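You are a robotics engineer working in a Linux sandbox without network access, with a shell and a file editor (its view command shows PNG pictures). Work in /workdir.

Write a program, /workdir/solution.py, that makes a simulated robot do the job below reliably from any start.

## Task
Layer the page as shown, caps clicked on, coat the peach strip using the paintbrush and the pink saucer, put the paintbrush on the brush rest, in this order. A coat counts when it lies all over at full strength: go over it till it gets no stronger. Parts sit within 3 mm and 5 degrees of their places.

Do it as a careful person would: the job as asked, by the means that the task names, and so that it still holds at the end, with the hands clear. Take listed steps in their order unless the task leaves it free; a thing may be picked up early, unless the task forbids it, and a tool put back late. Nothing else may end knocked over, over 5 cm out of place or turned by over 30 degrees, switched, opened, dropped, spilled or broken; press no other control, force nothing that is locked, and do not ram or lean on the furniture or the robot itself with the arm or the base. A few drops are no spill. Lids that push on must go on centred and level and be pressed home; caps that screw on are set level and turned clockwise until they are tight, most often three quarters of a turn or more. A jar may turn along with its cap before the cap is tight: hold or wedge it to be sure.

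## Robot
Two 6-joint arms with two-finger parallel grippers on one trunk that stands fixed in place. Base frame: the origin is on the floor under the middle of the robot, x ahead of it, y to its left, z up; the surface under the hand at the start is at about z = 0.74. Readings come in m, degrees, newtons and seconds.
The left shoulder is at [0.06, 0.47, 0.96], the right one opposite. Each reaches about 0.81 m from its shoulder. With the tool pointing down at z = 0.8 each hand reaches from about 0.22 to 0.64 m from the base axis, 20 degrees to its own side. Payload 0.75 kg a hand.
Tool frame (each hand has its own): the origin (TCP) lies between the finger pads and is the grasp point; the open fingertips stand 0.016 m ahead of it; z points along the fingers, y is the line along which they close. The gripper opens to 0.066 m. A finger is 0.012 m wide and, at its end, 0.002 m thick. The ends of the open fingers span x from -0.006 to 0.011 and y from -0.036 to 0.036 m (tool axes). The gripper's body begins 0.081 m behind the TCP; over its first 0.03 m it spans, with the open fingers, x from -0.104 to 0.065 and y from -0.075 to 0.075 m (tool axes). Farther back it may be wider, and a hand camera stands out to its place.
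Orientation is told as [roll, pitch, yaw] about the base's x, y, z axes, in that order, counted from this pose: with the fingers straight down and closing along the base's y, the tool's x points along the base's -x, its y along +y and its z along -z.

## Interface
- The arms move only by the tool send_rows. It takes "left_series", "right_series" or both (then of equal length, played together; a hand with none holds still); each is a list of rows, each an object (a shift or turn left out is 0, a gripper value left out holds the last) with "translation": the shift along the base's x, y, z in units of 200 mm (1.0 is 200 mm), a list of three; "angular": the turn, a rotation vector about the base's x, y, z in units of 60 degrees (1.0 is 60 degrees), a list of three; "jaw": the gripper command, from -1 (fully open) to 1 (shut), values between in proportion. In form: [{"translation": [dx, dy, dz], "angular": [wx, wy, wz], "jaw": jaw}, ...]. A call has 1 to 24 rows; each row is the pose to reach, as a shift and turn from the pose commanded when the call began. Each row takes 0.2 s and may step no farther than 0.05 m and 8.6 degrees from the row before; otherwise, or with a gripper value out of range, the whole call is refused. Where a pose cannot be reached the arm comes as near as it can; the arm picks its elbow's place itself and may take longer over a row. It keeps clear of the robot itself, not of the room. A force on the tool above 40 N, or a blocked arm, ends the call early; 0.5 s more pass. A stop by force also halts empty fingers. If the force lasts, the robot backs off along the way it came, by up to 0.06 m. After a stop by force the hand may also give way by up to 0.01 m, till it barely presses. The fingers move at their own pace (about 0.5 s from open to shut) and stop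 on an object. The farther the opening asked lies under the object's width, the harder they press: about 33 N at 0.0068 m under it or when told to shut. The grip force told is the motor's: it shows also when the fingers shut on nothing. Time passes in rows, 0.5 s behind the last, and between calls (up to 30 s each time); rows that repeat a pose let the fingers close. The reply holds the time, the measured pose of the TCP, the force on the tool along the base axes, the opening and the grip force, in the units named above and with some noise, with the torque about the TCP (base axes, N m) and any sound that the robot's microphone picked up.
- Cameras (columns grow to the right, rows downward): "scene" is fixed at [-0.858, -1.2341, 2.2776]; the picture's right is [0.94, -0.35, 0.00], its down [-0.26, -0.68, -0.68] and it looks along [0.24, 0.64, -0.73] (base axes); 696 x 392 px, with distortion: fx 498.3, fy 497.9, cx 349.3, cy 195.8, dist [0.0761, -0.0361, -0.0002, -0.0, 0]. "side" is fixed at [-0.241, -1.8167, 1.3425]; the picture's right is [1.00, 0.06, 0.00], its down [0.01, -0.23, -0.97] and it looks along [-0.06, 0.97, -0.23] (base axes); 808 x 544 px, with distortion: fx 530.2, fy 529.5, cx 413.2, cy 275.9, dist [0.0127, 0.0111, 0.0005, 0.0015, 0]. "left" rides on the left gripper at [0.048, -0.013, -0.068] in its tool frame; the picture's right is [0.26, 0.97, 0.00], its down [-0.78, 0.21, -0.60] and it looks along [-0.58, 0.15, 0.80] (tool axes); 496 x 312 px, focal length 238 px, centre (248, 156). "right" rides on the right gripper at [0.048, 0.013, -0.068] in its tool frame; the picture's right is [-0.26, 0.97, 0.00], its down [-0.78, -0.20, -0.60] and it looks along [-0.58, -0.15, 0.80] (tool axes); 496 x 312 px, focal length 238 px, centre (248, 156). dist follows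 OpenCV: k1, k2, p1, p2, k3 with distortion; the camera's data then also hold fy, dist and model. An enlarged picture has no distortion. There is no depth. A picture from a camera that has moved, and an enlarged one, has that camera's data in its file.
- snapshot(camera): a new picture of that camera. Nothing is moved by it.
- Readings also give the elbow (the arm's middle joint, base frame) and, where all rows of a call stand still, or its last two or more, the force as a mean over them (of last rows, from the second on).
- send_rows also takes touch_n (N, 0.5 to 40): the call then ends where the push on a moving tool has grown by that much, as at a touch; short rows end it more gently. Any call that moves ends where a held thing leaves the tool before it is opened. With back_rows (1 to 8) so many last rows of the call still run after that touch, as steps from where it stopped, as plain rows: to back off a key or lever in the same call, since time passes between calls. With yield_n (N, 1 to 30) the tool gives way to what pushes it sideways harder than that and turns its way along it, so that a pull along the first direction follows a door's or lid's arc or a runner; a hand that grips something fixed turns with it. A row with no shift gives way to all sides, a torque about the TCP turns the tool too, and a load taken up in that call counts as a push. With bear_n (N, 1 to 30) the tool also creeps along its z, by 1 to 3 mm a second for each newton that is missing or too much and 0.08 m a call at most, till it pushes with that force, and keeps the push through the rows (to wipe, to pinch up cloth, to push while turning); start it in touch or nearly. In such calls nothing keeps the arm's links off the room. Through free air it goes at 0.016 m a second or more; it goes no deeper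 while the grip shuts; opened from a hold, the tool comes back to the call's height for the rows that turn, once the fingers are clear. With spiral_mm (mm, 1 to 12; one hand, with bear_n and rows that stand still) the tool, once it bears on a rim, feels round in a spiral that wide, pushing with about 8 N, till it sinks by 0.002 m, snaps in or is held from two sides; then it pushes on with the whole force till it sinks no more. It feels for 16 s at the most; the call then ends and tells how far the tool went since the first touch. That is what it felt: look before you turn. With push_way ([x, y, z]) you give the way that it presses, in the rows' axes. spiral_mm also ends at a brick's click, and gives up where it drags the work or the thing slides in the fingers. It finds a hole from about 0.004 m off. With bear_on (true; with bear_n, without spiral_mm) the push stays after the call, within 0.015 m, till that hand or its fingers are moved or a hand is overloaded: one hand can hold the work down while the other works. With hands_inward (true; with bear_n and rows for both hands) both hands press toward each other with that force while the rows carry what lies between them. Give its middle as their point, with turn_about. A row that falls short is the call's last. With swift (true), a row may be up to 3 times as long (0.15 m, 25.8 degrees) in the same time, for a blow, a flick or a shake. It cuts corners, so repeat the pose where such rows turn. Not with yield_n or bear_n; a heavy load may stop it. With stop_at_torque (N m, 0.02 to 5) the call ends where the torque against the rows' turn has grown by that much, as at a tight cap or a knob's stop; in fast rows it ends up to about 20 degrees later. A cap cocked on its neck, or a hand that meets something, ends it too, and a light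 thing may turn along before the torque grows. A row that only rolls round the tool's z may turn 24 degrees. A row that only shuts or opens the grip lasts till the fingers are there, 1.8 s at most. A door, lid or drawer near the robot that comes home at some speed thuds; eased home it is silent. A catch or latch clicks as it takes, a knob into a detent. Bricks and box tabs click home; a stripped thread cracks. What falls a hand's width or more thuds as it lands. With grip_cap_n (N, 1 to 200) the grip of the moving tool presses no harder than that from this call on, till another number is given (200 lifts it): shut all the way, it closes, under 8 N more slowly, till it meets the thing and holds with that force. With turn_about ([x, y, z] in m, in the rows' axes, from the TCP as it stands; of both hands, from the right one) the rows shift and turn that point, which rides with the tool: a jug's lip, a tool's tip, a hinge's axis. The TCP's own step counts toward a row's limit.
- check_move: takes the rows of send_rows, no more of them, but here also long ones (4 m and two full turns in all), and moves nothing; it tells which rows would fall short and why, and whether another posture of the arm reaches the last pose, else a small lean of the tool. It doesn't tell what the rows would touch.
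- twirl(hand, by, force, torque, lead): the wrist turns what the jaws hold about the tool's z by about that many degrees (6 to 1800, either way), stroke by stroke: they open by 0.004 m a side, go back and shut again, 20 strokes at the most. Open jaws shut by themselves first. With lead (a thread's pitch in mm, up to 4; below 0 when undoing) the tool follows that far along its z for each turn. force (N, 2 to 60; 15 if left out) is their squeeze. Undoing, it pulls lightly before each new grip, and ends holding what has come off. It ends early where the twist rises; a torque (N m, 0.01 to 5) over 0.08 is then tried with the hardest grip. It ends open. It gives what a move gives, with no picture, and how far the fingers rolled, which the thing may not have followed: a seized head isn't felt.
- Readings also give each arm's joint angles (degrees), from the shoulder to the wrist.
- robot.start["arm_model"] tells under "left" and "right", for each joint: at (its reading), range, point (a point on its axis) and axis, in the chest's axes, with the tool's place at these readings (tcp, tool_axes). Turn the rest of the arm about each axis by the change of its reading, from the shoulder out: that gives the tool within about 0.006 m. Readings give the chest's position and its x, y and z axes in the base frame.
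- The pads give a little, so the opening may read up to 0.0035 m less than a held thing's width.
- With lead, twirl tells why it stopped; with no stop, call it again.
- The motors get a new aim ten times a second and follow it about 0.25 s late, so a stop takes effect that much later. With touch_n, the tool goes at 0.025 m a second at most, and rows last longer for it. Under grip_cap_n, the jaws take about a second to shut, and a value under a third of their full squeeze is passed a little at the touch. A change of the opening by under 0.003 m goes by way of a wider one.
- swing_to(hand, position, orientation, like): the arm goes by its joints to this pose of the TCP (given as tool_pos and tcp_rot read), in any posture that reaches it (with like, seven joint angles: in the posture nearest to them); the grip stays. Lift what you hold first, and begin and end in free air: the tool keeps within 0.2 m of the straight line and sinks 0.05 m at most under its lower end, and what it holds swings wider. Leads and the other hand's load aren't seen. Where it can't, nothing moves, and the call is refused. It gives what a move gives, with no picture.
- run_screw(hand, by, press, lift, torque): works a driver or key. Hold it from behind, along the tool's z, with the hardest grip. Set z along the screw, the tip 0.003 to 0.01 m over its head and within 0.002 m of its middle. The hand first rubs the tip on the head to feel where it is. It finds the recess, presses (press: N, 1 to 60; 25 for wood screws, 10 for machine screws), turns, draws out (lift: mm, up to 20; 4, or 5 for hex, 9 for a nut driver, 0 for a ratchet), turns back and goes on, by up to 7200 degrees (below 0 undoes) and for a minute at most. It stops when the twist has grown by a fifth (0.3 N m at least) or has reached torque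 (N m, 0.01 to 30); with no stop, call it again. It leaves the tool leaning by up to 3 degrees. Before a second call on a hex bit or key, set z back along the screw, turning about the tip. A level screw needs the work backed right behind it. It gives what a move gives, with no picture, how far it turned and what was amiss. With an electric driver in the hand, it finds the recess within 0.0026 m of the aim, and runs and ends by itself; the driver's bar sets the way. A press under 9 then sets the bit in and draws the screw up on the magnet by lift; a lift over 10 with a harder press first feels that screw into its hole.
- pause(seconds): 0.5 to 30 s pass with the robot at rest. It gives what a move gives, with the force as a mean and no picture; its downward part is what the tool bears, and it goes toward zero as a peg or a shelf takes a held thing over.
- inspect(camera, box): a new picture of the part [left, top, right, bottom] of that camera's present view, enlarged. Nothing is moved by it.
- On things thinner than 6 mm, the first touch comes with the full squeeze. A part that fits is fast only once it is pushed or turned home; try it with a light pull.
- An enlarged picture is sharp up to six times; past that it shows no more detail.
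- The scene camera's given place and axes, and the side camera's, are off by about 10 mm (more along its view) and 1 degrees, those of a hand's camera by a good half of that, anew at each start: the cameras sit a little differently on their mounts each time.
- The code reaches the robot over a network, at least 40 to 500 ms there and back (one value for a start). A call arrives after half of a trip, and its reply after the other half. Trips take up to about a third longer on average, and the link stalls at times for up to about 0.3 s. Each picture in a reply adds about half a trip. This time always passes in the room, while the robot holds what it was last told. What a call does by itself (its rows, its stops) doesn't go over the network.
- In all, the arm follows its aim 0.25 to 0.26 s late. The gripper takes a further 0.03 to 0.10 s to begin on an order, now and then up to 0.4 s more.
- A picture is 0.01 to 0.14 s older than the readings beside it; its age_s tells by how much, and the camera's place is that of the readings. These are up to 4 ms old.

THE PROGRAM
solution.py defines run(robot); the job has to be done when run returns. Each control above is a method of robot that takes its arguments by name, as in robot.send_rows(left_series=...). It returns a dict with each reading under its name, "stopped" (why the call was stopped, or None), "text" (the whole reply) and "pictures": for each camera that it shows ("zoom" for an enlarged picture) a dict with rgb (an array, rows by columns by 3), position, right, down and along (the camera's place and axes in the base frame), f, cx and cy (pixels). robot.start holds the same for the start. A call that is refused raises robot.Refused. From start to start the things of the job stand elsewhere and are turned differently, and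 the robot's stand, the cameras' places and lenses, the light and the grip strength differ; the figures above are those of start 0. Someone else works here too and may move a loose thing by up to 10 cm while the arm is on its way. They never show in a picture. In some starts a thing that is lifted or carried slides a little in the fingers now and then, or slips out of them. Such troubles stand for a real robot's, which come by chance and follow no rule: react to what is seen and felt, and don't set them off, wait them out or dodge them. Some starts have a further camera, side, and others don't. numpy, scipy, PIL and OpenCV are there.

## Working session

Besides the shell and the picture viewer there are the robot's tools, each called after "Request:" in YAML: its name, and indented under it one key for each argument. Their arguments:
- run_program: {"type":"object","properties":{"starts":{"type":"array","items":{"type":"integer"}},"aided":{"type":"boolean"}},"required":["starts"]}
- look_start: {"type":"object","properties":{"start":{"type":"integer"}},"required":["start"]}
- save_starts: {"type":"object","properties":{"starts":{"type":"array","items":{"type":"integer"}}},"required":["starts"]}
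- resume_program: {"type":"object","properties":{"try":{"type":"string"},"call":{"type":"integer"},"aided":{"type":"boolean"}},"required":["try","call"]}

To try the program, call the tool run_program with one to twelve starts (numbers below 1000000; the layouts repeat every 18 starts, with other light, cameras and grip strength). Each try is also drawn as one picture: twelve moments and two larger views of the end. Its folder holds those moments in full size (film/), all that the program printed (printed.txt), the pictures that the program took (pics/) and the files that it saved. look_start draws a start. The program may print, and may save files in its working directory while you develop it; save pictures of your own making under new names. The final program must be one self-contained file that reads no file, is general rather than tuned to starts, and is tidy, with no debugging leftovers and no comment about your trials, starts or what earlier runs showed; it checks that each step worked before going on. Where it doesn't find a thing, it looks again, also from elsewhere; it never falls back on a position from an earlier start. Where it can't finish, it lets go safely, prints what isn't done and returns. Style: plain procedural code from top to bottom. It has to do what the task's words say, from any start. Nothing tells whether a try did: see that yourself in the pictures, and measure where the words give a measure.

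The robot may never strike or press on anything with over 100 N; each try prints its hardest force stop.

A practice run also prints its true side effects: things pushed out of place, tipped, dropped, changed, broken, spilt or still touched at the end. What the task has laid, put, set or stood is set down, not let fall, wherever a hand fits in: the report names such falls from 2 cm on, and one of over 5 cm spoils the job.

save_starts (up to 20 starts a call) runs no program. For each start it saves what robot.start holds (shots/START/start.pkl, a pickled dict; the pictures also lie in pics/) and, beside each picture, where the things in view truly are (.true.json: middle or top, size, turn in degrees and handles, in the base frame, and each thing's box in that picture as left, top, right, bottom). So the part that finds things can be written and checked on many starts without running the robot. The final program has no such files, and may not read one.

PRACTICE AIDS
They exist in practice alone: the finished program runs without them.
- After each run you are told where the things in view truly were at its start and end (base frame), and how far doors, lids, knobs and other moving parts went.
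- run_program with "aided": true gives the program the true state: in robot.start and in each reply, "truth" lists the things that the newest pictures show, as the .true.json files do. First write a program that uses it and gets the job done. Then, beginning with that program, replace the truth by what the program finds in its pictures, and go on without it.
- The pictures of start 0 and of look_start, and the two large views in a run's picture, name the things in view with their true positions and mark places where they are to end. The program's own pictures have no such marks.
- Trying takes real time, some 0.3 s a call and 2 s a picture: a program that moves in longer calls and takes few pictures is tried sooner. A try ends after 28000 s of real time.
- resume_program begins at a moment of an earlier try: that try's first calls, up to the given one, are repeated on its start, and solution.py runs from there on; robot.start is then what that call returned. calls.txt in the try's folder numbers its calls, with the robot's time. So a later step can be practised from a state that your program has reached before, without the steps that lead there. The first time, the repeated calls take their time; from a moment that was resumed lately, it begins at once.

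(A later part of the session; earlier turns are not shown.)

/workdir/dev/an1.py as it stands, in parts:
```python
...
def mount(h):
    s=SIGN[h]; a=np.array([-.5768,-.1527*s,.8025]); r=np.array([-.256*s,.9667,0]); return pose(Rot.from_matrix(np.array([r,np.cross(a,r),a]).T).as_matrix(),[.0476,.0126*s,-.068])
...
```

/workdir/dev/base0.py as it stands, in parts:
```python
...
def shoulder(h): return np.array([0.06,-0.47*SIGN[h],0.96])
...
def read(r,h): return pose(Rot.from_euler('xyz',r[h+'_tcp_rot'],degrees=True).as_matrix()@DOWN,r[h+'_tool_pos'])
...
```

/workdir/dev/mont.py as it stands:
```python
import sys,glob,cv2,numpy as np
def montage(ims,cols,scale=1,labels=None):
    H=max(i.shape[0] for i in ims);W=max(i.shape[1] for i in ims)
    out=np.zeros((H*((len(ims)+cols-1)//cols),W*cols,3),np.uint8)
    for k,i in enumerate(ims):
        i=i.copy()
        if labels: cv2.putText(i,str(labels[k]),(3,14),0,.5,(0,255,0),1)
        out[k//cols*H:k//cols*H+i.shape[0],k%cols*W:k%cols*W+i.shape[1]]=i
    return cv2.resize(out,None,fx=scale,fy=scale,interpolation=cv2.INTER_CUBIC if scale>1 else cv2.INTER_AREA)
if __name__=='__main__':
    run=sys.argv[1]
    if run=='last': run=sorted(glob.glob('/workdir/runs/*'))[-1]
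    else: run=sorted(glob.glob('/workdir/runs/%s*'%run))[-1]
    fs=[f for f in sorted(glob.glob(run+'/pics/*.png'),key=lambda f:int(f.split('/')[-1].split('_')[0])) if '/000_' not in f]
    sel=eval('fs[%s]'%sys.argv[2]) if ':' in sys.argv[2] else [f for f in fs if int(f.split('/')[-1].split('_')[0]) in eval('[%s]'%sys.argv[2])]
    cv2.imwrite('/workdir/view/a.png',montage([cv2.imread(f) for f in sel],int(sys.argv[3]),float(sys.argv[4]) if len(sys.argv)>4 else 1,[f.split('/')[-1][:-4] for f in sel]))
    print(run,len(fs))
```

```bash
mkdir -p /workdir/src && cd /workdir/src && cat > 10_geometry.py <<'E'
"""Layer the journal page, cap its posts, coat the peach strip and lay the brush on its rest.

Places are kept in the board's frame: its origin lies on the table under the middle of the page,
x runs along the strips, away from the robot, and z up. Each arm finds this frame, and the errors
of its own joints and camera, by fitting known outlines to the pictures of its hand camera.
"""
from types import SimpleNamespace as Record

import cv2
import numpy as np
from scipy.ndimage import map_coordinates
from scipy.optimize import least_squares
from scipy.spatial.transform import Rotation

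MM = 0.001
DEG = np.pi / 180
UP = np.array([0.0, 0.0, 1.0])


class Trouble(Exception):
    """A step can't be done."""


# ---------------------------------------------------------------- geometry

def rx(a):
    return np.array([[1, 0, 0], [0, np.cos(a), -np.sin(a)], [0, np.sin(a), np.cos(a)]])


def ry(a):
    return np.array([[np.cos(a), 0, np.sin(a)], [0, 1, 0], [-np.sin(a), 0, np.cos(a)]])


def rz(a):
    return np.array([[np.cos(a), -np.sin(a), 0], [np.sin(a), np.cos(a), 0], [0, 0, 1]])


def turn(vector):
    return cv2.Rodrigues(np.array(vector, float))[0]


def turn_vector(rotation):
    return Rotation.from_matrix(rotation).as_rotvec()


def pose(place=(0, 0, 0), rotation=np.eye(3)):
    result = np.eye(4)
    result[:3, :3], result[:3, 3] = rotation, place
    return result


def inverse(frame):
    return pose(-frame[:3, 3] @ frame[:3, :3], frame[:3, :3].T)


def carry(frame, points):
    return np.asarray(points) @ frame[:3, :3].T + frame[:3, 3]


def shifted(frame, by):
    return pose(frame[:3, 3] + by, frame[:3, :3])


def nudge(six):
    return pose(six[:3], turn(six[3:]))


def difference(a, b):
    """The shift and turn from pose a to pose b, in a's axes."""
    step = inverse(a) @ b
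    return np.r_[step[:3, 3], turn_vector(step[:3, :3])]


def between(a, b, step, step_turn):
    """Poses on the straight way from a (left out) to b."""
    shift, vector = b[:3, 3] - a[:3, 3], turn_vector(b[:3, :3] @ a[:3, :3].T)
    count = int(max(norm(shift) / step, norm(vector) / step_turn)) + 1
    return [pose(a[:3, 3] + shift * t, turn(vector * t) @ a[:3, :3]) for t in np.arange(1, count + 1) / count]


def norm(vectors):
    return np.linalg.norm(vectors, axis=-1)


def spread(shift_mm, turn_deg):
    """Uncertainty of a pose, as six numbers."""
    return np.r_[np.ones(3) * shift_mm * MM, np.ones(3) * turn_deg * DEG]


def heading(frame):
    return np.arctan2(frame[1, 0], frame[0, 0])


def wrap(angle, period=2 * np.pi):
    return (angle + period / 2) % period - period / 2

E
cat > 20_arm.py <<'E'

# ---------------------------------------------------------------- the arms

TABLE_HEIGHT = 0.74
DOWN = np.diag([-1.0, 1.0, -1.0])
FLANGE = np.array([[0.0, 0, 1], [0, 1, 0], [-1, 0, 0]])
UPPER_ARM, FOREARM, HAND = np.hypot(0.3, 0.06), 0.3, 0.1998
ELBOW_BEND = np.arctan2(0.06, 0.3)
JOINT_LOW = np.array([-170, -98, 26, -150, 14, -168]) * DEG
JOINT_HIGH = np.array([170, 66, 170, 150, 120, 168]) * DEG
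FRICTION = np.array([0.17, 0.8, 0.3, 0.15, 0.2, 0.2]) * DEG
CLOSE_ENOUGH = np.array([0.04, 0.06, 0.06, 0.1, 0.1, 0.1]) * DEG
WIDEST = 0.066

world = Record()


def hand_pose(place, yaw=0.0, pitch=0.0):
    """Fingers down, closing across the heading yaw, and leaning toward that heading by pitch."""
    return pose(place, rz(yaw) @ ry(-pitch) @ DOWN)


def forward(side, q):
    """The tool's pose as seen from the shoulder."""
    base = rz(side * q[0])
    forearm = base @ ry(q[1] + q[2] - np.pi / 2)
    tool = forearm @ rx(side * q[3]) @ ry(q[4]) @ rx(side * q[5]) @ FLANGE
    return pose(base @ ry(q[1]) @ [0.06, 0, 0.3] + forearm[:, 0] * FOREARM + tool[:, 2] * HAND, tool)


def backward(side, tool):
    """Joint angles for a pose as seen from the shoulder; out of reach, the elbow comes out straight."""
    wrist = tool[:3, 3] - HAND * tool[:3, 2]
    bend = np.arccos(np.clip((wrist @ wrist - UPPER_ARM ** 2 - FOREARM ** 2) / (2 * UPPER_ARM * FOREARM), -1, 1))
    swing = np.arctan2(wrist[1], wrist[0])
    lean = np.arctan2(np.hypot(*wrist[:2]), wrist[2]) - ELBOW_BEND
    lean -= np.arctan2(FOREARM * np.sin(bend), UPPER_ARM + FOREARM * np.cos(bend))
    rest = (rz(swing) @ ry(lean + bend + ELBOW_BEND - np.pi / 2)).T @ tool[:3, :3] @ FLANGE.T
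    return np.array([side * swing, lean, bend + ELBOW_BEND, side * np.arctan2(rest[1, 0], -rest[2, 0]),
                     np.arccos(np.clip(rest[0, 0], -1, 1)), side * np.arctan2(rest[0, 1], rest[0, 2])])


def make_arm(name, side):
    along = np.array([-0.5762, -0.153 * side, 0.8029])
    right = np.array([-0.2561 * side, 0.9667, -0.0015])
    axes = Rotation.from_matrix(np.array([right, np.cross(along, right), along]).T).as_matrix()
    told_mount = pose([0.0475, 0.0128 * side, -0.0679 - 0.0003 * side], axes)
    base = np.array([0.06, -0.47 * side, 0.96])
    return Record(name=name, side=side, base=base, told_mount=told_mount, mount=told_mount,
                  offsets=np.zeros(6), shoulder=base - TABLE_HEIGHT * UP, sightings=[], command=None,
                  aim=None, jaw=WIDEST)


def told_pose(arm):
    angles = world.reply[arm.name + "_tcp_rot"]
    return pose(world.reply[arm.name + "_tool_pos"], Rotation.from_euler("xyz", angles, degrees=True).as_matrix() @ DOWN)


def told_joints(arm):
    return backward(arm.side, shifted(told_pose(arm), -arm.base))


def tool_at(arm, q):
    """Where the tool truly is at these joint readings."""
    return shifted(forward(arm.side, q + arm.offsets), arm.shoulder)


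def joints_for(arm, tool):
    return backward(arm.side, shifted(tool, -arm.shoulder)) - arm.offsets


def where(arm):
    return tool_at(arm, told_joints(arm))


def opening(arm):
    return world.reply[arm.name + "_gripper_width"]


def slack(arm, tool):
    """How far the joints are from their limits at this pose; negative where it can't be reached."""
    q = joints_for(arm, tool)
    if q[2] + arm.offsets[2] < ELBOW_BEND + 8 * DEG:
        return -1.0
    return min((q - JOINT_LOW).min(), (JOINT_HIGH - q).min())


def command_for(arm, q, way=0):
    """The command that brings the joints to q against their sag and their friction, moving that way."""
    upper, fore = np.sin(q[1] + ELBOW_BEND), np.sin(q[1] + q[2])
    sag = np.array([0, -0.6 * upper - 0.85 * fore, -0.5 * fore, 0, -0.15, 0]) * DEG
    return shifted(forward(arm.side, q + sag + way * FRICTION), arm.base)


def swing(arm, q):
    """Go to these joint readings by an absolute move, after which the command is known exactly."""
    command = command_for(arm, q)
    angles = Rotation.from_matrix(command[:3, :3] @ DOWN).as_euler("xyz", degrees=True)
    world.reply = world.robot.swing_to(hand=arm.name, position=command[:3, 3].tolist(), orientation=angles.tolist(),
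                                       like=np.insert(q / DEG, 2, 0).tolist())
    arm.command, arm.aim = command, tool_at(arm, q)


def send(arm, commands, **options):
    """Play these commands as rows. Returns False where the robot stopped short."""
    rows = []
    for command in commands:
        rows += between(rows[-1] if rows else arm.command, command, 0.048, 8.3 * DEG)
    for first in range(0, len(rows), 24):
        part = rows[first:first + 24]
        series = [{"translation": ((row[:3, 3] - arm.command[:3, 3]) / 0.2).tolist(),
                   "angular": (turn_vector(row[:3, :3] @ arm.command[:3, :3].T) / (60 * DEG)).tolist(),
                   "jaw": 1 - 2 * arm.jaw / WIDEST} for row in part]
        world.reply = world.robot.send_rows(**{arm.name + "_series": series}, **options)
        arm.command = part[-1]
        if world.reply["stopped"]:
            swing(arm, told_joints(arm))
            return False
    return True


def follow(arm, path, **options):
    """Run through these joint readings, one to a row, and come to rest at the last."""
    commands, last, way = [], told_joints(arm), np.zeros(6)
    for q in path:
        way = np.where(abs(q - last) > 0.02 * DEG, np.sign(q - last), way)
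        commands.append(command_for(arm, q, way))
        last = q
    arm.aim = tool_at(arm, last)
    return send(arm, commands + [commands[-1], command_for(arm, last)], **options)


def move(arm, *goals, step=0.03, **options):
    """Move the tool through these poses along straight lines."""
    path, last = [], where(arm)
    for goal in goals:
        path += [joints_for(arm, tool) for tool in between(last, goal, step, 6 * DEG)]
        last = goal
    return follow(arm, path, **options)


def settle(arm, goal, within=0.7 * MM, points=((0, 0, 0),), tries=6):
    """Correct the joints till these points of the tool are that near to their places."""
    wanted, extra, before = joints_for(arm, goal), np.zeros(6), np.zeros(6)
    for _ in range(tries):
        if norm(carry(where(arm), points) - carry(goal, points)).max() < within:
            break
        q = told_joints(arm)
        way = np.sign(wanted - q) * (abs(wanted - q) > CLOSE_ENOUGH)
        extra = np.where(way * before > 0, extra + 0.7 * (wanted - q), 0).clip(-FRICTION, FRICTION)
        target, before = np.where(way != 0, wanted, q), way
        send(arm, [command_for(arm, target + extra, way)] * 3 + [command_for(arm, target)])
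    arm.aim = goal
    return norm(carry(where(arm), points) - carry(goal, points)).max()


def set_jaw(arm, width, force=None):
    arm.jaw = float(np.clip(width, 0, WIDEST))
    send(arm, [arm.command], **({"grip_cap_n": force} if force else {}))
    return opening(arm)

E
cat > 30_vision.py <<'E'

# ---------------------------------------------------------------- shapes

BOARD_TOP, PAGE_TOP, LAYER = 0.009, 0.021, 0.004
POST_X, POST_Y = 0.086, 0.040
STRIP_LENGTH = 0.2
STRIP_WIDTH = {"blue": 0.056, "black": 0.036, "peach": 0.058}
SUPPLY = (("blue", -0.15), ("blue", 0.225), ("black", 0.305), ("black", 0.375), ("peach", 0.138))
FINGER_TIP = np.array([[-1.2, 0, 16], [-1.2, 2, 16], [8.4, 0, 16], [8.4, 1.6, 16]]) * MM
FINGER_WAIST = np.array([[-11.4, 2.8, -12], [-11.4, 12, -12], [13.9, 2.8, -12], [13.9, 14.1, -12]]) * MM
FINGER_ROOT = np.array([[-21, 4, -36], [-21, 24, -36], [19.5, 4, -36], [19.5, 25, -36],
                        [-28, 4, -56], [-28, 27, -56], [26, 4, -56], [26, 27, -56]]) * MM
CUES = {"page": (0, 0, 0.7), "board": (-0.8, -0.8, 1.0), "blue": (-0.8, 0, 0.8), "peach": (0.9, 0, -0.35),
        "black": (-1.0, 0, 0.4), "brass": (0.6, 0, -1.1), "finger": (-0.4, -0.4, -0.2)}


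def block(size):
    """Points along the level edges of a box that stands on its origin."""
    along = np.linspace(-0.5, 0.5, 2 + int(max(size) / 0.05))
    ring = [(a, b) for t in along for a, b in ((t, -0.5), (t, 0.5), (-0.5, t), (0.5, t))]
    return np.array([(a, b, z) for a, b in ring for z in (0, 1)]) * size


def turned(profile, sides=24):
    """Points of a round thing, from pairs of radius and height."""
    angles = np.arange(sides) * 2 * np.pi / sides
    return np.array([(r * np.cos(a), r * np.sin(a), z) for r, z in profile for a in angles])


def body(kind, frame, points, **more):
    return Record(kind=kind, pose=frame, points=points, **more)


def finger_points(width, side, *parts):
    return (np.vstack(parts) + [0, width / 2, 0]) * [1, side, 1]


def lay_out_board():
    world.board = body("board", pose(), block((0.3, 0.84, BOARD_TOP)))
    world.page = body("page", pose([0, -0.0015, PAGE_TOP - 0.009]), block((0.21, 0.143, 0.009)))
    world.strips = [body(kind, pose([0, y, PAGE_TOP]), block((STRIP_LENGTH, STRIP_WIDTH[kind], LAYER)), laid=False)
                    for kind, y in SUPPLY]


# ---------------------------------------------------------------- pictures

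def view_of(arm, picture):
    axes = Rotation.from_matrix(np.array([picture["right"], picture["down"], picture["along"]]).T).as_matrix()
    told = pose(picture["position"], axes) @ inverse(arm.told_mount)
    rgb = cv2.GaussianBlur(picture["rgb"].astype(np.float32), (0, 0), 0.7)
    view = Record(arm=arm, rgb=rgb, f=picture["f"], centre=np.array([picture["cx"], picture["cy"]]) - 0.5,
                  q=backward(arm.side, shifted(told, -arm.base)), width=opening(arm))
    return place_view(view)


def place_view(view):
    """Work out where the camera was, and what its own fingers hide."""
    view.tool = tool_at(view.arm, view.q)
    view.eye = view.tool @ view.arm.mount
    hidden = np.zeros(view.rgb.shape[:2], np.uint8)
    for side in (-1, 1):
        for parts in ((FINGER_TIP, FINGER_WAIST), (FINGER_WAIST, FINGER_ROOT)):
            fill(hidden, view, carry(view.tool, finger_points(view.width, side, *parts)))
    view.fingers = cv2.dilate(hidden, np.ones((7, 7))) > 0
    return view


def look(arm, at=None, span=0.1):
    """A picture of the hand's camera; with at, one enlarged to show that span around that place."""
    if at is None:
        reply = world.robot.snapshot(camera=arm.name)
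    else:
        seen = carry(inverse(where(arm) @ arm.mount), at)
        half = np.clip(arm.focal * span / seen[2], 84, 496) / 2 * np.array([1, 312 / 496])
        middle = np.clip(arm.focal * seen[:2] / seen[2] + [248, 156], half, [496, 312] - half)
        reply = world.robot.inspect(camera=arm.name, box=[int(v) for v in np.r_[middle - half, middle + half]])
    return view_of(arm, next(iter(reply["pictures"].values())))


def project(view, points):
    seen = carry(inverse(view.eye), points)
    return view.f * seen[..., :2] / np.maximum(seen[..., 2:], MM) + view.centre


def depth(view, points):
    return (np.asarray(points) - view.eye[:3, 3]) @ view.eye[:3, 2]


def in_picture(view, pixels, margin=1):
    return ((pixels >= margin) & (pixels <= np.array(view.rgb.shape[1::-1]) - 1 - margin)).all(-1)


def sample(image, pixels, order=1):
    return map_coordinates(image, [pixels[..., 1], pixels[..., 0]], order=order, mode="nearest")


def fill(mask, view, points):
    points = points[depth(view, points) > 0.008]
    if len(points) > 2:
        cv2.fillConvexPoly(mask, cv2.convexHull(project(view, points).round().astype(np.int32)), 1)
    return mask


def from_above(view, xs, ys, height):
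    """The picture spread on a level grid (rows along x), and where it shows that level."""
    grid = np.dstack([*np.meshgrid(xs, ys, indexing="ij"), np.full((len(xs), len(ys)), height)])
    pixels = project(view, grid).astype(np.float32)
    shown = in_picture(view, pixels) & (depth(view, grid) > 0.02) & ~sample(view.fingers, pixels, 0)
    return cv2.remap(view.rgb, pixels[..., 0], pixels[..., 1], cv2.INTER_LINEAR), shown


def outline(view, points, spacing):
    """Points along the silhouette of a convex thing, with their pixels and outward normals."""
    points = points[depth(view, points) > 0.015]
    if len(points) < 4:
        return np.zeros((0, 3)), np.zeros((0, 2)), np.zeros((0, 2))
    ring = cv2.convexHull(project(view, points).astype(np.float32), returnPoints=False)[:, 0]
    corners = points[np.r_[ring, ring[0]]]
    pixels, depths = project(view, corners), depth(view, corners)
    sides = np.diff(pixels, axis=0)
    run = np.r_[0, np.cumsum(norm(sides))]
    at = np.arange(spacing / 2, run[-1], spacing)
    i = np.searchsorted(run, at) - 1
    t = ((at - run[i]) / norm(sides)[i])[:, None]
    deep = t * depths[i, None] / (t * depths[i, None] + (1 - t) * depths[i + 1, None])
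    found = pixels[i] + t * sides[i]
    keep = in_picture(view, found, 3)
    normals = sides[i, ::-1] * [1, -1] / norm(sides)[i, None]
    return (corners[i] + deep * (corners[i + 1] - corners[i]))[keep], found[keep], normals[keep]


def behind(view, points, things):
    """Which of these points lie behind the box around one of the things."""
    hidden = np.zeros(len(points), bool)
    for thing in things:
        into = inverse(thing.pose)
        eye = carry(into, view.eye[:3, 3])
        rays = carry(into, points) - eye + 1e-9
        bounds = np.array([thing.points.min(0) - [MM, MM, 0], thing.points.max(0) + [MM, MM, 0]])
        cuts = (bounds[:, None] - eye) / rays
        enter, leave = cuts.min(0).max(1), cuts.max(0).min(1)
        hidden |= (enter < leave) & (enter < 1 - 0.7 * MM / norm(rays)) & (leave > 0)
    return hidden


def trace(view, thing, frame, reach, covers):
    """Seek the thing's edges within reach (pixels) of its silhouette at that pose.

    Returns the silhouette's points, the pixels found for them, their normals and how many were sought.
    """
    points, pixels, normals = outline(view, carry(frame, thing.points), 4)
    if thing.kind == "finger":
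        free = carry(inverse(frame), points)[:, 2] > FINGER_WAIST[0, 2] + 2 * MM
    else:
        back = carry(thing.pose @ inverse(frame), points)
        free = ~sample(view.fingers, pixels, 0) & ~behind(view, back, [c for c in covers if c is not thing])
    points, pixels, normals = points[free], pixels[free], normals[free]
    steps = np.arange(-reach - 1, reach + 1.1, 0.5)
    cue = sample(view.rgb @ np.float32(CUES[thing.kind]), pixels[:, None] + steps[:, None] * normals[:, None])
    cue = np.maximum.accumulate(cue[:, ::-1], axis=1)[:, ::-1]
    drop = cue[:, :-2] - cue[:, 2:]
    best = drop.argmax(1) if len(drop) else np.zeros(0, int)
    i = np.flatnonzero((best > 0) & (best < drop.shape[1] - 1) & (drop.max(1, initial=0) > 4))
    before, peak, after = (drop[i, best[i] + k] for k in (-1, 0, 1))
    out = steps[best[i] + 1] + 0.25 * (before - after) / (before - 2 * peak + after - 1e-6)
    return points[i], pixels[i] + out[:, None] * normals[i], normals[i], len(points)


def align(views, things, frame, doubt, reach, covers=()):
    """Move the things as one, about frame and within doubt, till their outlines fit the views.

    Returns the move, its information matrix, the number of edge points that fit and their share.
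    """
    moved = np.eye(4)
    for reach in [reach] + [r for r in (20, 13, 9, 6, 4, 3, 2) if r <= reach]:
        traces = [(view, *trace(view, thing, moved @ thing.pose, reach, covers)) for view in views for thing in things]
        traces = [(view, carry(inverse(moved), points), *rest) for view, points, *rest in traces]
        for _ in range(4):
            misses, slopes, now = [], [], moved @ frame
            for view, points, pixels, normals, _ in traces:
                points = carry(moved, points)
                shown = project(view, points)
                inward = -((shown - view.centre) * normals).sum(1, keepdims=True)
                pull = np.hstack([view.f * normals, inward]) / depth(view, points)[:, None]
                pull = pull @ view.eye[:3, :3].T @ now[:3, :3]
                misses.append(((pixels - shown) * normals).sum(1))
                slopes.append(np.hstack([pull, np.cross(carry(inverse(now), points), pull)]))
            misses, slopes = np.concatenate(misses), np.vstack(slopes)
            weights = 1 / (1 + (misses / (0.3 + reach / 6)) ** 2)
            information = slopes.T @ (slopes * weights[:, None])
            step = np.linalg.solve(information + np.diag(doubt ** -2),
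                                   slopes.T @ (weights * misses) - difference(frame, now) / doubt ** 2)
            moved = now @ nudge(step) @ inverse(frame)
    fitting = int((abs(misses) < 1).sum())
    return Record(moved=moved, information=information, count=fitting,
                  share=fitting / max(1, sum(found[-1] for found in traces)))


def locate(views, thing, doubt, reach, covers=()):
    """Fit one thing to the views; the result also holds its pose."""
    fit = align(views, [thing], thing.pose, doubt, reach, covers)
    fit.pose = fit.moved @ thing.pose
    return fit

E
cat > 40_calibration.py <<'E'

# ---------------------------------------------------------------- calibration

def find_board(view):
    """Match the pattern of page and strips to the view. Returns the move from where it was expected."""
    cell = 0.005
    xs, ys = np.arange(-0.4, 0.9, cell), np.arange(-0.9, 0.9, cell)
    top, shown = from_above(view, xs, ys, PAGE_TOP)
    red, green, blue = cv2.split(cv2.blur(top, (3, 3)))
    level = np.median(green[shown]) if shown.any() else 128
    classes = np.dstack([blue - red > 8, (blue > level) & (abs(red - blue) < 0.16 * red),
                         (green < level) & (red > blue) & (red < 1.75 * blue)])
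    classes = ((classes - 0.4) * shown[..., None]).astype(np.float32)
    best = (-np.inf, None)
    for yaw in np.arange(-18, 19, 3) * DEG:
        pattern = np.zeros((110, 190, 3), np.float32)
        layers = [(world.board, (0, 0, 0.4)), (world.page, (0, 1, 0))]
        for thing, weight in layers + [(s, (2 * (s.kind == "blue"), 0, 0)) for s in world.strips]:
            cells = carry(pose(rotation=rz(yaw)) @ thing.pose, thing.points)[:, 1::-1] / cell + [95, 55]
            cv2.fillConvexPoly(pattern, cv2.convexHull(cells.round().astype(np.int32)), weight)
        _, score, _, (column, row) = cv2.minMaxLoc(cv2.matchTemplate(classes, pattern, cv2.TM_CCORR))
        if score > best[0]:
            best = (score, pose([xs[row + 55], ys[column + 95], 0], rz(yaw)))
    return best[1]


def landmarks():
    return [world.board, world.page] + world.strips


def sight(view, reach=6, doubt=spread(3, 1), least=60):
    """Find the camera's true pose from the landmarks, and calibrate the arm anew with it."""
    fit = align([view], landmarks(), view.eye, doubt, reach, landmarks())
    if fit.count < least or fit.share < 0.35:
        return False
    unsure = np.linalg.inv(fit.information + np.diag(doubt ** -2))
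    view.arm.sightings.append((view.q, inverse(fit.moved) @ view.eye, unsure))
    calibrate(view.arm)
    place_view(view)
    return True


def calibrate(arm):
    """Fit the joints' offsets and the shoulder's place to all sightings, the newest above all."""
    weights = [np.linalg.inv(np.linalg.cholesky(unsure + np.diag(spread(0.5, 0.12) ** 2)))
               for _, _, unsure in arm.sightings[:-1]]
    weights.append(np.linalg.inv(np.linalg.cholesky(arm.sightings[-1][2] + np.diag(spread(0.15, 0.06) ** 2))))
    height = arm.base[2] - TABLE_HEIGHT

    def misses(x):
        found = [weight @ difference(eye, shifted(forward(arm.side, q + x[:6]), x[6:]) @ arm.mount)
                 for (q, eye, _), weight in zip(arm.sightings, weights)]
        return np.r_[np.concatenate(found), x[:6] / (3 * DEG), (x[8] - height) / 0.005]

    x = least_squares(misses, np.r_[arm.offsets, arm.shoulder], loss="soft_l1", f_scale=2, x_scale=0.01, max_nfev=20).x
    arm.offsets, arm.shoulder = x[:6], x[6:]


def fit_mount(arm, views):
    """Find where the camera sits on the hand from the outlines of the fingers at several openings."""
    fingers = [body("finger", pose(), finger_points(0, side, FINGER_TIP, FINGER_WAIST)) for side in (-1, 1)]
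    raise NotImplementedError
E
cat > ../dev/t1.py <<'E'
import glob,json,pickle,sys,time
exec(''.join(open(f).read() for f in sorted(glob.glob('/workdir/src/[1-4]*.py'))))
from mont import montage
np.set_printoptions(precision=4,suppress=True,linewidth=200)
def draw(view,things,covers=()):
    im=view.rgb[...,::-1].clip(0,255).astype(np.uint8).copy()
    for t in things:
        for u in outline(view,carry(t.pose,t.points),5)[1]: cv2.circle(im,tuple(np.int32(u+.5)),1,(0,255,0),-1)
    e=cv2.Canny(view.fingers.astype(np.uint8)*255,50,100)>0; im[e]=(0,0,255)
    return im
if __name__=='__main__':
  ims=[]
  for d in sorted(glob.glob('../shots/*'),key=lambda s:int(s.split('/')[-1])):
    s=pickle.load(open(d+'/start.pkl','rb')); world.reply=s; lay_out_board()
    j=[t for f in glob.glob(d+'/pics/*.true.json') for t in json.load(open(f))['things'] if t['name'].startswith('journal')][0]['centre']
    for h,side in (('left',-1),('right',1)):
        arm=make_arm(h,side); v=view_of(arm,s['pictures'][h]); t=time.time()
        v.fingers|=v.rgb.max(2)<55
        B=find_board(v); v.eye=inverse(B)@v.eye
        fit=align([v],landmarks(),v.eye,spread(30,6),13,landmarks()); v.eye=inverse(fit.moved)@v.eye
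        print(d.split('/')[-1],h,j[:2],B[:2,3],round(heading(B)/DEG),fit.count,round(fit.share,2),round(time.time()-t,2))
        ims.append(draw(v,landmarks()))
  cv2.imwrite('../view/a.png',montage(ims[:12],4,.75))
E
cd ../dev && python3 t1.py
```

```text
0 left [0.44, 0.05] [0.415 0.04 ] 0 401 0.9 0.17
0 right [0.44, 0.05] [0.445 0.07 ] 3 258 0.85 0.17
1 left [0.49, 0.0] [0.49  0.015] -3 353 0.89 0.15
1 right [0.49, 0.0] [0.485 0.015] 3 227 0.85 0.14
2 left [0.49, 0.0] [0.505 0.005] -3 361 0.92 0.15
2 right [0.49, 0.0] [ 0.49  -0.035] 0 277 0.9 0.16
3 left [0.54, 0.05] [0.525 0.045] 3 307 0.92 0.15
3 right [0.54, 0.05] [ 0.18  -0.425] 18 5 0.05 0.15
4 left [0.54, -0.05] [ 0.55 -0.05] 0 331 0.91 0.14
4 right [0.54, -0.05] [ 0.53 -0.03] 0 258 0.87 0.14
5 left [0.49, 0.1] [0.47 0.09] 3 402 0.92 0.14
5 right [0.49, 0.1] [0.505 0.105] 3 251 0.81 0.15
6 left [0.49, 0.0] [ 0.485 -0.02 ] 0 366 0.92 0.15
6 right [0.49, 0.0] [0.46 0.03] 0 231 0.87 0.16
7 left [0.44, 0.0] [0.45 0.02] 3 394 0.92 0.15
7 right [0.44, 0.0] [ 0.44  -0.015] -3 328 0.92 0.15
8 left [0.44, 0.05] [0.435 0.075] 3 402 0.91 0.16
8 right [0.44, 0.05] [0.445 0.055] 3 285 0.87 0.15
9 left [0.44, 0.1] [0.46  0.105] 0 403 0.94 0.15
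9 right [0.44, 0.1] [0.44 0.1 ] 3 204 0.74 0.16
10 left [0.49, 0.1] [0.46 0.08] 0 377 0.9 0.15
10 right [0.49, 0.1] [0.48 0.09] 0 250 0.86 0.15
11 left [0.49, 0.05] [0.49  0.085] 3 318 0.86 0.14
11 right [0.49, 0.05] [0.475 0.03 ] -6 296 0.88 0.14
12 left [0.49, 0.0] [ 0.49 -0.03] -3 345 0.86 0.18
12 right [0.49, 0.0] [ 0.46 -0.02] 0 282 0.86 0.15
13 left [0.54, 0.15] [0.54  0.155] 0 347 0.9 0.14
13 right [0.54, 0.15] [0.57  0.135] 0 229 0.94 0.14
14 left [0.44, 0.15] [0.46  0.135] 0 396 0.92 0.14
14 right [0.44, 0.15] [0.43 0.16] 0 223 0.86 0.12
15 left [0.44, -0.05] [ 0.435 -0.05 ] 0 402 0.9 0.14
15 right [0.44, -0.05] [ 0.45 -0.06] 0 329 0.95 0.14
16 left [0.49, 0.05] [0.53 0.08] 0 321 0.93 0.14
16 right [0.49, 0.05] [0.48 0.04] 3 285 0.88 0.14
17 left [0.44, -0.05] [ 0.45  -0.055] 0 405 0.9 0.14
17 right [0.44, -0.05] [ 0.45 -0.05] 0 156 0.9 0.13
18 left [0.44, 0.05] [0.415 0.04 ] 0 386 0.91 0.13
18 right [0.44, 0.05] [0.44  0.075] 3 277 0.88 0.13
19 left [0.49, 0.0] [0.5  0.01] -3 353 0.91 0.16
19 right [0.49, 0.0] [0.49  0.015] 3 230 0.77 0.15
20 left [0.49, 0.0] [0.51 0.01] -3 363 0.89 0.16
20 right [0.49, 0.0] [ 0.495 -0.03 ] -3 284 0.88 0.16
21 left [0.54, 0.05] [0.505 0.05 ] 0 309 0.91 0.15
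21 right [0.54, 0.05] [0.555 0.05 ] 0 235 0.93 0.16
22 left [0.54, -0.05] [ 0.54 -0.06] -3 342 0.92 0.16
22 right [0.54, -0.05] [ 0.54  -0.045] 0 273 0.9 0.16
26 left [0.44, 0.05] [0.43 0.07] 3 415 0.92 0.16
26 right [0.44, 0.05] [0.44  0.045] 3 298 0.87 0.15
36 left [0.44, 0.05] [0.42  0.045] 0 411 0.94 0.16
36 right [0.44, 0.05] [0.45  0.075] 3 303 0.91 0.16
1000 left [0.49, 0.1] [0.475 0.085] 0 421 0.92 0.16
1000 right [0.49, 0.1] [0.48  0.085] 0 241 0.85 0.15
54321 left [0.44, -0.05] [ 0.445 -0.035] 3 394 0.89 0.17
54321 right [0.44, -0.05] [ 0.45  -0.055] 0 307 0.96 0.16
```

View /workdir/view/a.png

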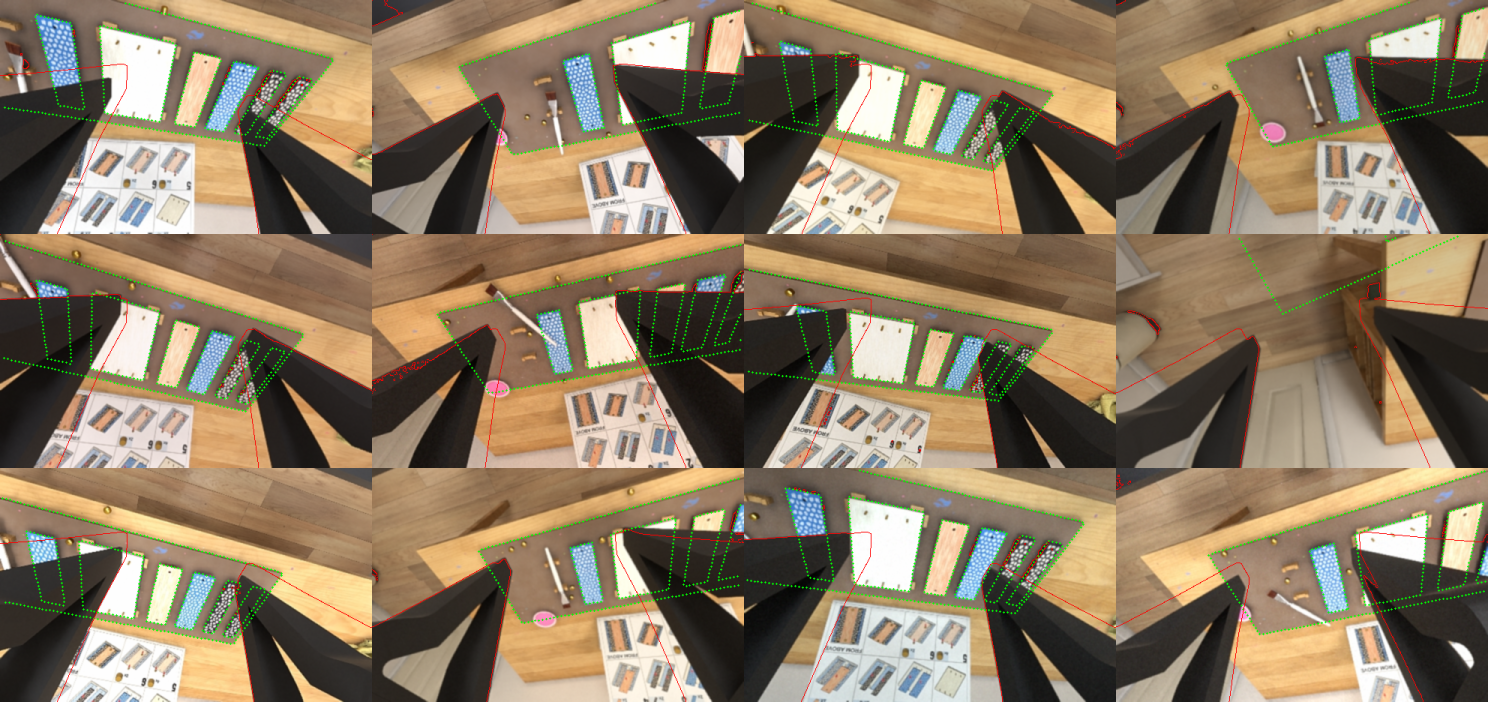

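```bash
cd /workdir/src && python3 - <<'E'
import re
s=open('30_vision.py').read()
s=s.replace('''def align(views, things, frame, doubt, reach, covers=()):
    """Move the things as one, about frame and within doubt, till their outlines fit the views.
''','''def align(pairs, frame, doubt, reach, covers=()):
    """Move things as one, about frame and within doubt, till their outlines fit; pairs holds (view, thing).
''')
s=s.replace("for view in views for thing in things]","for view, thing in pairs]")
s=s.replace("fit = align(views, [thing], thing.pose, doubt, reach, covers)","fit = align([(view, thing) for view in views], thing.pose, doubt, reach, covers)")
s=s.replace("(20, 13, 9, 6, 4, 3, 2)","(30, 20, 13, 9, 6, 4, 3, 2)")
s=s.replace("arm.focal","world.robot.start[\"pictures\"][arm.name][\"f\"]",0)
open('30_vision.py','w').write(s)
s=open('20_arm.py').read()
s=s.replace("aim=None, jaw=WIDEST)","aim=None, jaw=WIDEST, focal=238.0)")
open('20_arm.py','w').write(s)
s=open('40_calibration.py').read()
s=s.replace("align([view], landmarks(), view.eye,","align([(view, thing) for thing in landmarks()], view.eye,")
s=s[:s.index('def fit_mount')]+'''def fit_mount(arm, views):
    """Find where the camera sits on the hand from the outlines of the fingers at several openings."""
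    best = None
    for shift in np.vstack([np.zeros(3), np.eye(3), -np.eye(3)]) * 8 * MM:
        arm.mount = shifted(arm.told_mount, shift)
        pairs = [(place_view(view), body("finger", view.tool, finger_points(view.width, side, FINGER_TIP, FINGER_WAIST)))
                 for view in views for side in (-1, 1)]
        fit = align(pairs, views[0].eye, spread(8, 0.7), 30)
        if best is None or fit.count > best[0].count:
            best = (fit, inverse(views[0].tool) @ inverse(fit.moved) @ views[0].eye)
        if fit.share > 0.85:
            break
    arm.mount = best[1]
    return best[0].share > 0.6


def find_self(arm, view):
    """A sighting for an arm that isn't calibrated yet."""
    if arm.sightings and sight(view, 13, spread(20, 3), 120):
        return True
    view.eye = inverse(find_board(view)) @ view.eye
    return sight(view, 13, spread(30, 6), 120)
'''
open('40_calibration.py','w').write(s)
E
cat > ../dev/t2.py <<'E'
from t1 import *
ms={'left':[],'right':[]}; ims=[]
for d in sorted(glob.glob('../shots/*'),key=lambda s:int(s.split('/')[-1])):
    s=pickle.load(open(d+'/start.pkl','rb')); world.reply=s; lay_out_board(); o=[]
    for h,side in (('left',-1),('right',1)):
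        arm=make_arm(h,side); v=view_of(arm,s['pictures'][h]); t=time.time()
        ok=fit_mount(arm,[v]); x=np.r_[(arm.mount-arm.told_mount)[:3,3]*1e3,turn_vector(arm.mount[:3,:3]@arm.told_mount[:3,:3].T)/DEG]
        o+=[ok,x.round(1),round(time.time()-t,2)]; ms[h].append(x); ims.append(draw(place_view(v),[]))
    print(d.split('/')[-1],*o)
for h in ms: print(np.mean(ms[h],0),np.std(ms[h],0))
cv2.imwrite('../view/a.png',montage(ims[:12],4,.6))
E
cd ../dev && python3 t2.py
```

```text
0 True [ 2.1  2.2  9.  -0.6 -0.1 -0.1] 0.01 True [ 0.5  1.2 -8.5  0.4  0.5 -0.6] 0.01
1 True [-8.1  1.8  7.7 -0.4 -0.4  0. ] 0.01 True [-5.1  2.8 -1.8 -0.2 -0.1  0.4] 0.01
2 True [-4.6  0.8  2.5  0.1  0.2 -0.3] 0.01 True [-5.7  1.5 -0.3  0.   0.1  0.3] 0.01
3 True [ 0.7  6.2 10.2 -0.2  0.1 -0.2] 0.02 True [ 5.2 -5.8 -2.8  0.2  0.1 -0.1] 0.01
4 True [ 7.5  0.8 -1.2 -0.1 -0.3 -0. ] 0.02 True [-0.1 -3.2 -8.   0.4  0.1  0.3] 0.01
5 True [-2.9  6.3  7.5  0.2  0.1 -0.1] 0.01 True [ 6.8  6.  -5.1  0.2  0.7 -0. ] 0.01
6 True [-0.6  4.7 -5.7 -0.4 -0.1  0.2] 0.01 True [-2.8 -2.  -4.1 -0.1  0.1  0.6] 0.01
7 True [-8.4 -0.2  7.3  0.1 -0.1 -0.8] 0.01 True [-3.5  1.3 11.2  0.1  0.6  0.6] 0.01
8 True [-2.5  1.2  3.4 -0.3  0.1  0.1] 0.01 True [ 1.9 -0.9 -0.6  0.3 -0.2 -0. ] 0.01
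9 True [ 2.7 -1.6 -7.   0.3  0.3 -0.1] 0.01 True [-13.8  -2.7   6.8   0.3   0.1   0.3] 0.06
10 True [ 2.3  0.4 -4.8 -0.4 -0.3 -0. ] 0.01 True [ 5.3  0.3 -8.   0.  -0.   0.5] 0.01
11 False [ 27.2   4.7 -26.8  -0.2  -0.    0. ] 0.08 True [ 4.2  6.8 -8.3 -0.2 -0.4  0.3] 0.01
12 True [ 12.9  -2.2 -21.8  -0.6   0.3   1. ] 0.08 True [-1.4  2.7 -2.6  0.2 -0.   0.5] 0.01
13 True [ 3.6 -0.2 -4.4 -0.1  0.3 -0.2] 0.01 True [ 1.2 -0.9  3.8  0.1 -0.  -0.1] 0.01
14 True [ 0.2 -1.   5.2  0.1  0.  -0.4] 0.01 True [-1.1 -6.7  8.6  0.4 -0.1  0. ] 0.01
15 True [-2.7  5.7 -1.6 -0.1 -0.1 -0.4] 0.01 True [ 6.9  5.5 -6.5  0.5  0.1 -0.1] 0.01
16 True [ 3.   1.3 -8.6 -0.3  0.5 -0.2] 0.01 True [-1.8 -0.9  2.1 -0.3  0.2  0.4] 0.01
17 True [-4.3  5.8  7.5  0.2  0.1 -0.3] 0.04 True [-5.7  3.7  7.6 -0.2  0.5  0. ] 0.01
18 True [-0.8  2.2 -1.9 -0.5  0.5 -0.1] 0.01 True [ 1.1  0.7 -0.7  0.  -0.2  0.5] 0.01
19 True [ 3.  -0.5  4.6 -0.2 -0.2 -0.9] 0.01 True [-6.5  2.4  3.6 -0.2  0.5 -0.1] 0.01
20 True [-4.1 -0.2  8.5  0.3  0.  -0.4] 0.01 True [ 0.8 -2.5 -1.1  0.4 -0.1 -0.5] 0.01
21 True [-7.6 -4.3 -0.8  0.3  0.1 -1.5] 0.08 True [2.8 1.3 5.1 0.  0.4 0.2] 0.01
22 True [ 1.9  4.  -0.7 -0.  -0.4 -0.7] 0.01 True [ 0.7  3.9  2.2  0.1  0.3 -0.3] 0.01
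26 True [ 0.1  1.4 -0.5  0.  -0.1 -0.4] 0.01 True [ 1.1  7.  -6.1  0.4 -0.  -0.1] 0.01
36 True [ 1.2 -4.9  2.1 -0.2  0.3 -0.3] 0.01 True [ 9.9 -0.7 -8.2  0.5  0.1 -0.3] 0.01
1000 True [ 4.7 -1.8  1.4  0.2  0.5 -0.3] 0.01 True [-4.7  4.7  3.5  0.2  0.2  0.3] 0.01
54321 True [-4.9 -8.2  1.7 -0.   0.5 -0.1] 0.07 True [ 0.4 -5.8  2.7  0.1  0.1  0.3] 0.01
[ 0.7966  0.9012 -0.2633 -0.1019  0.0676 -0.2433] [6.985  3.4752 8.5069 0.2656 0.2613 0.4173]
[-0.1344  0.7213 -0.5722  0.1422  0.1317  0.1252] [4.9148 3.7017 5.6328 0.2222 0.2552 0.3277]
```

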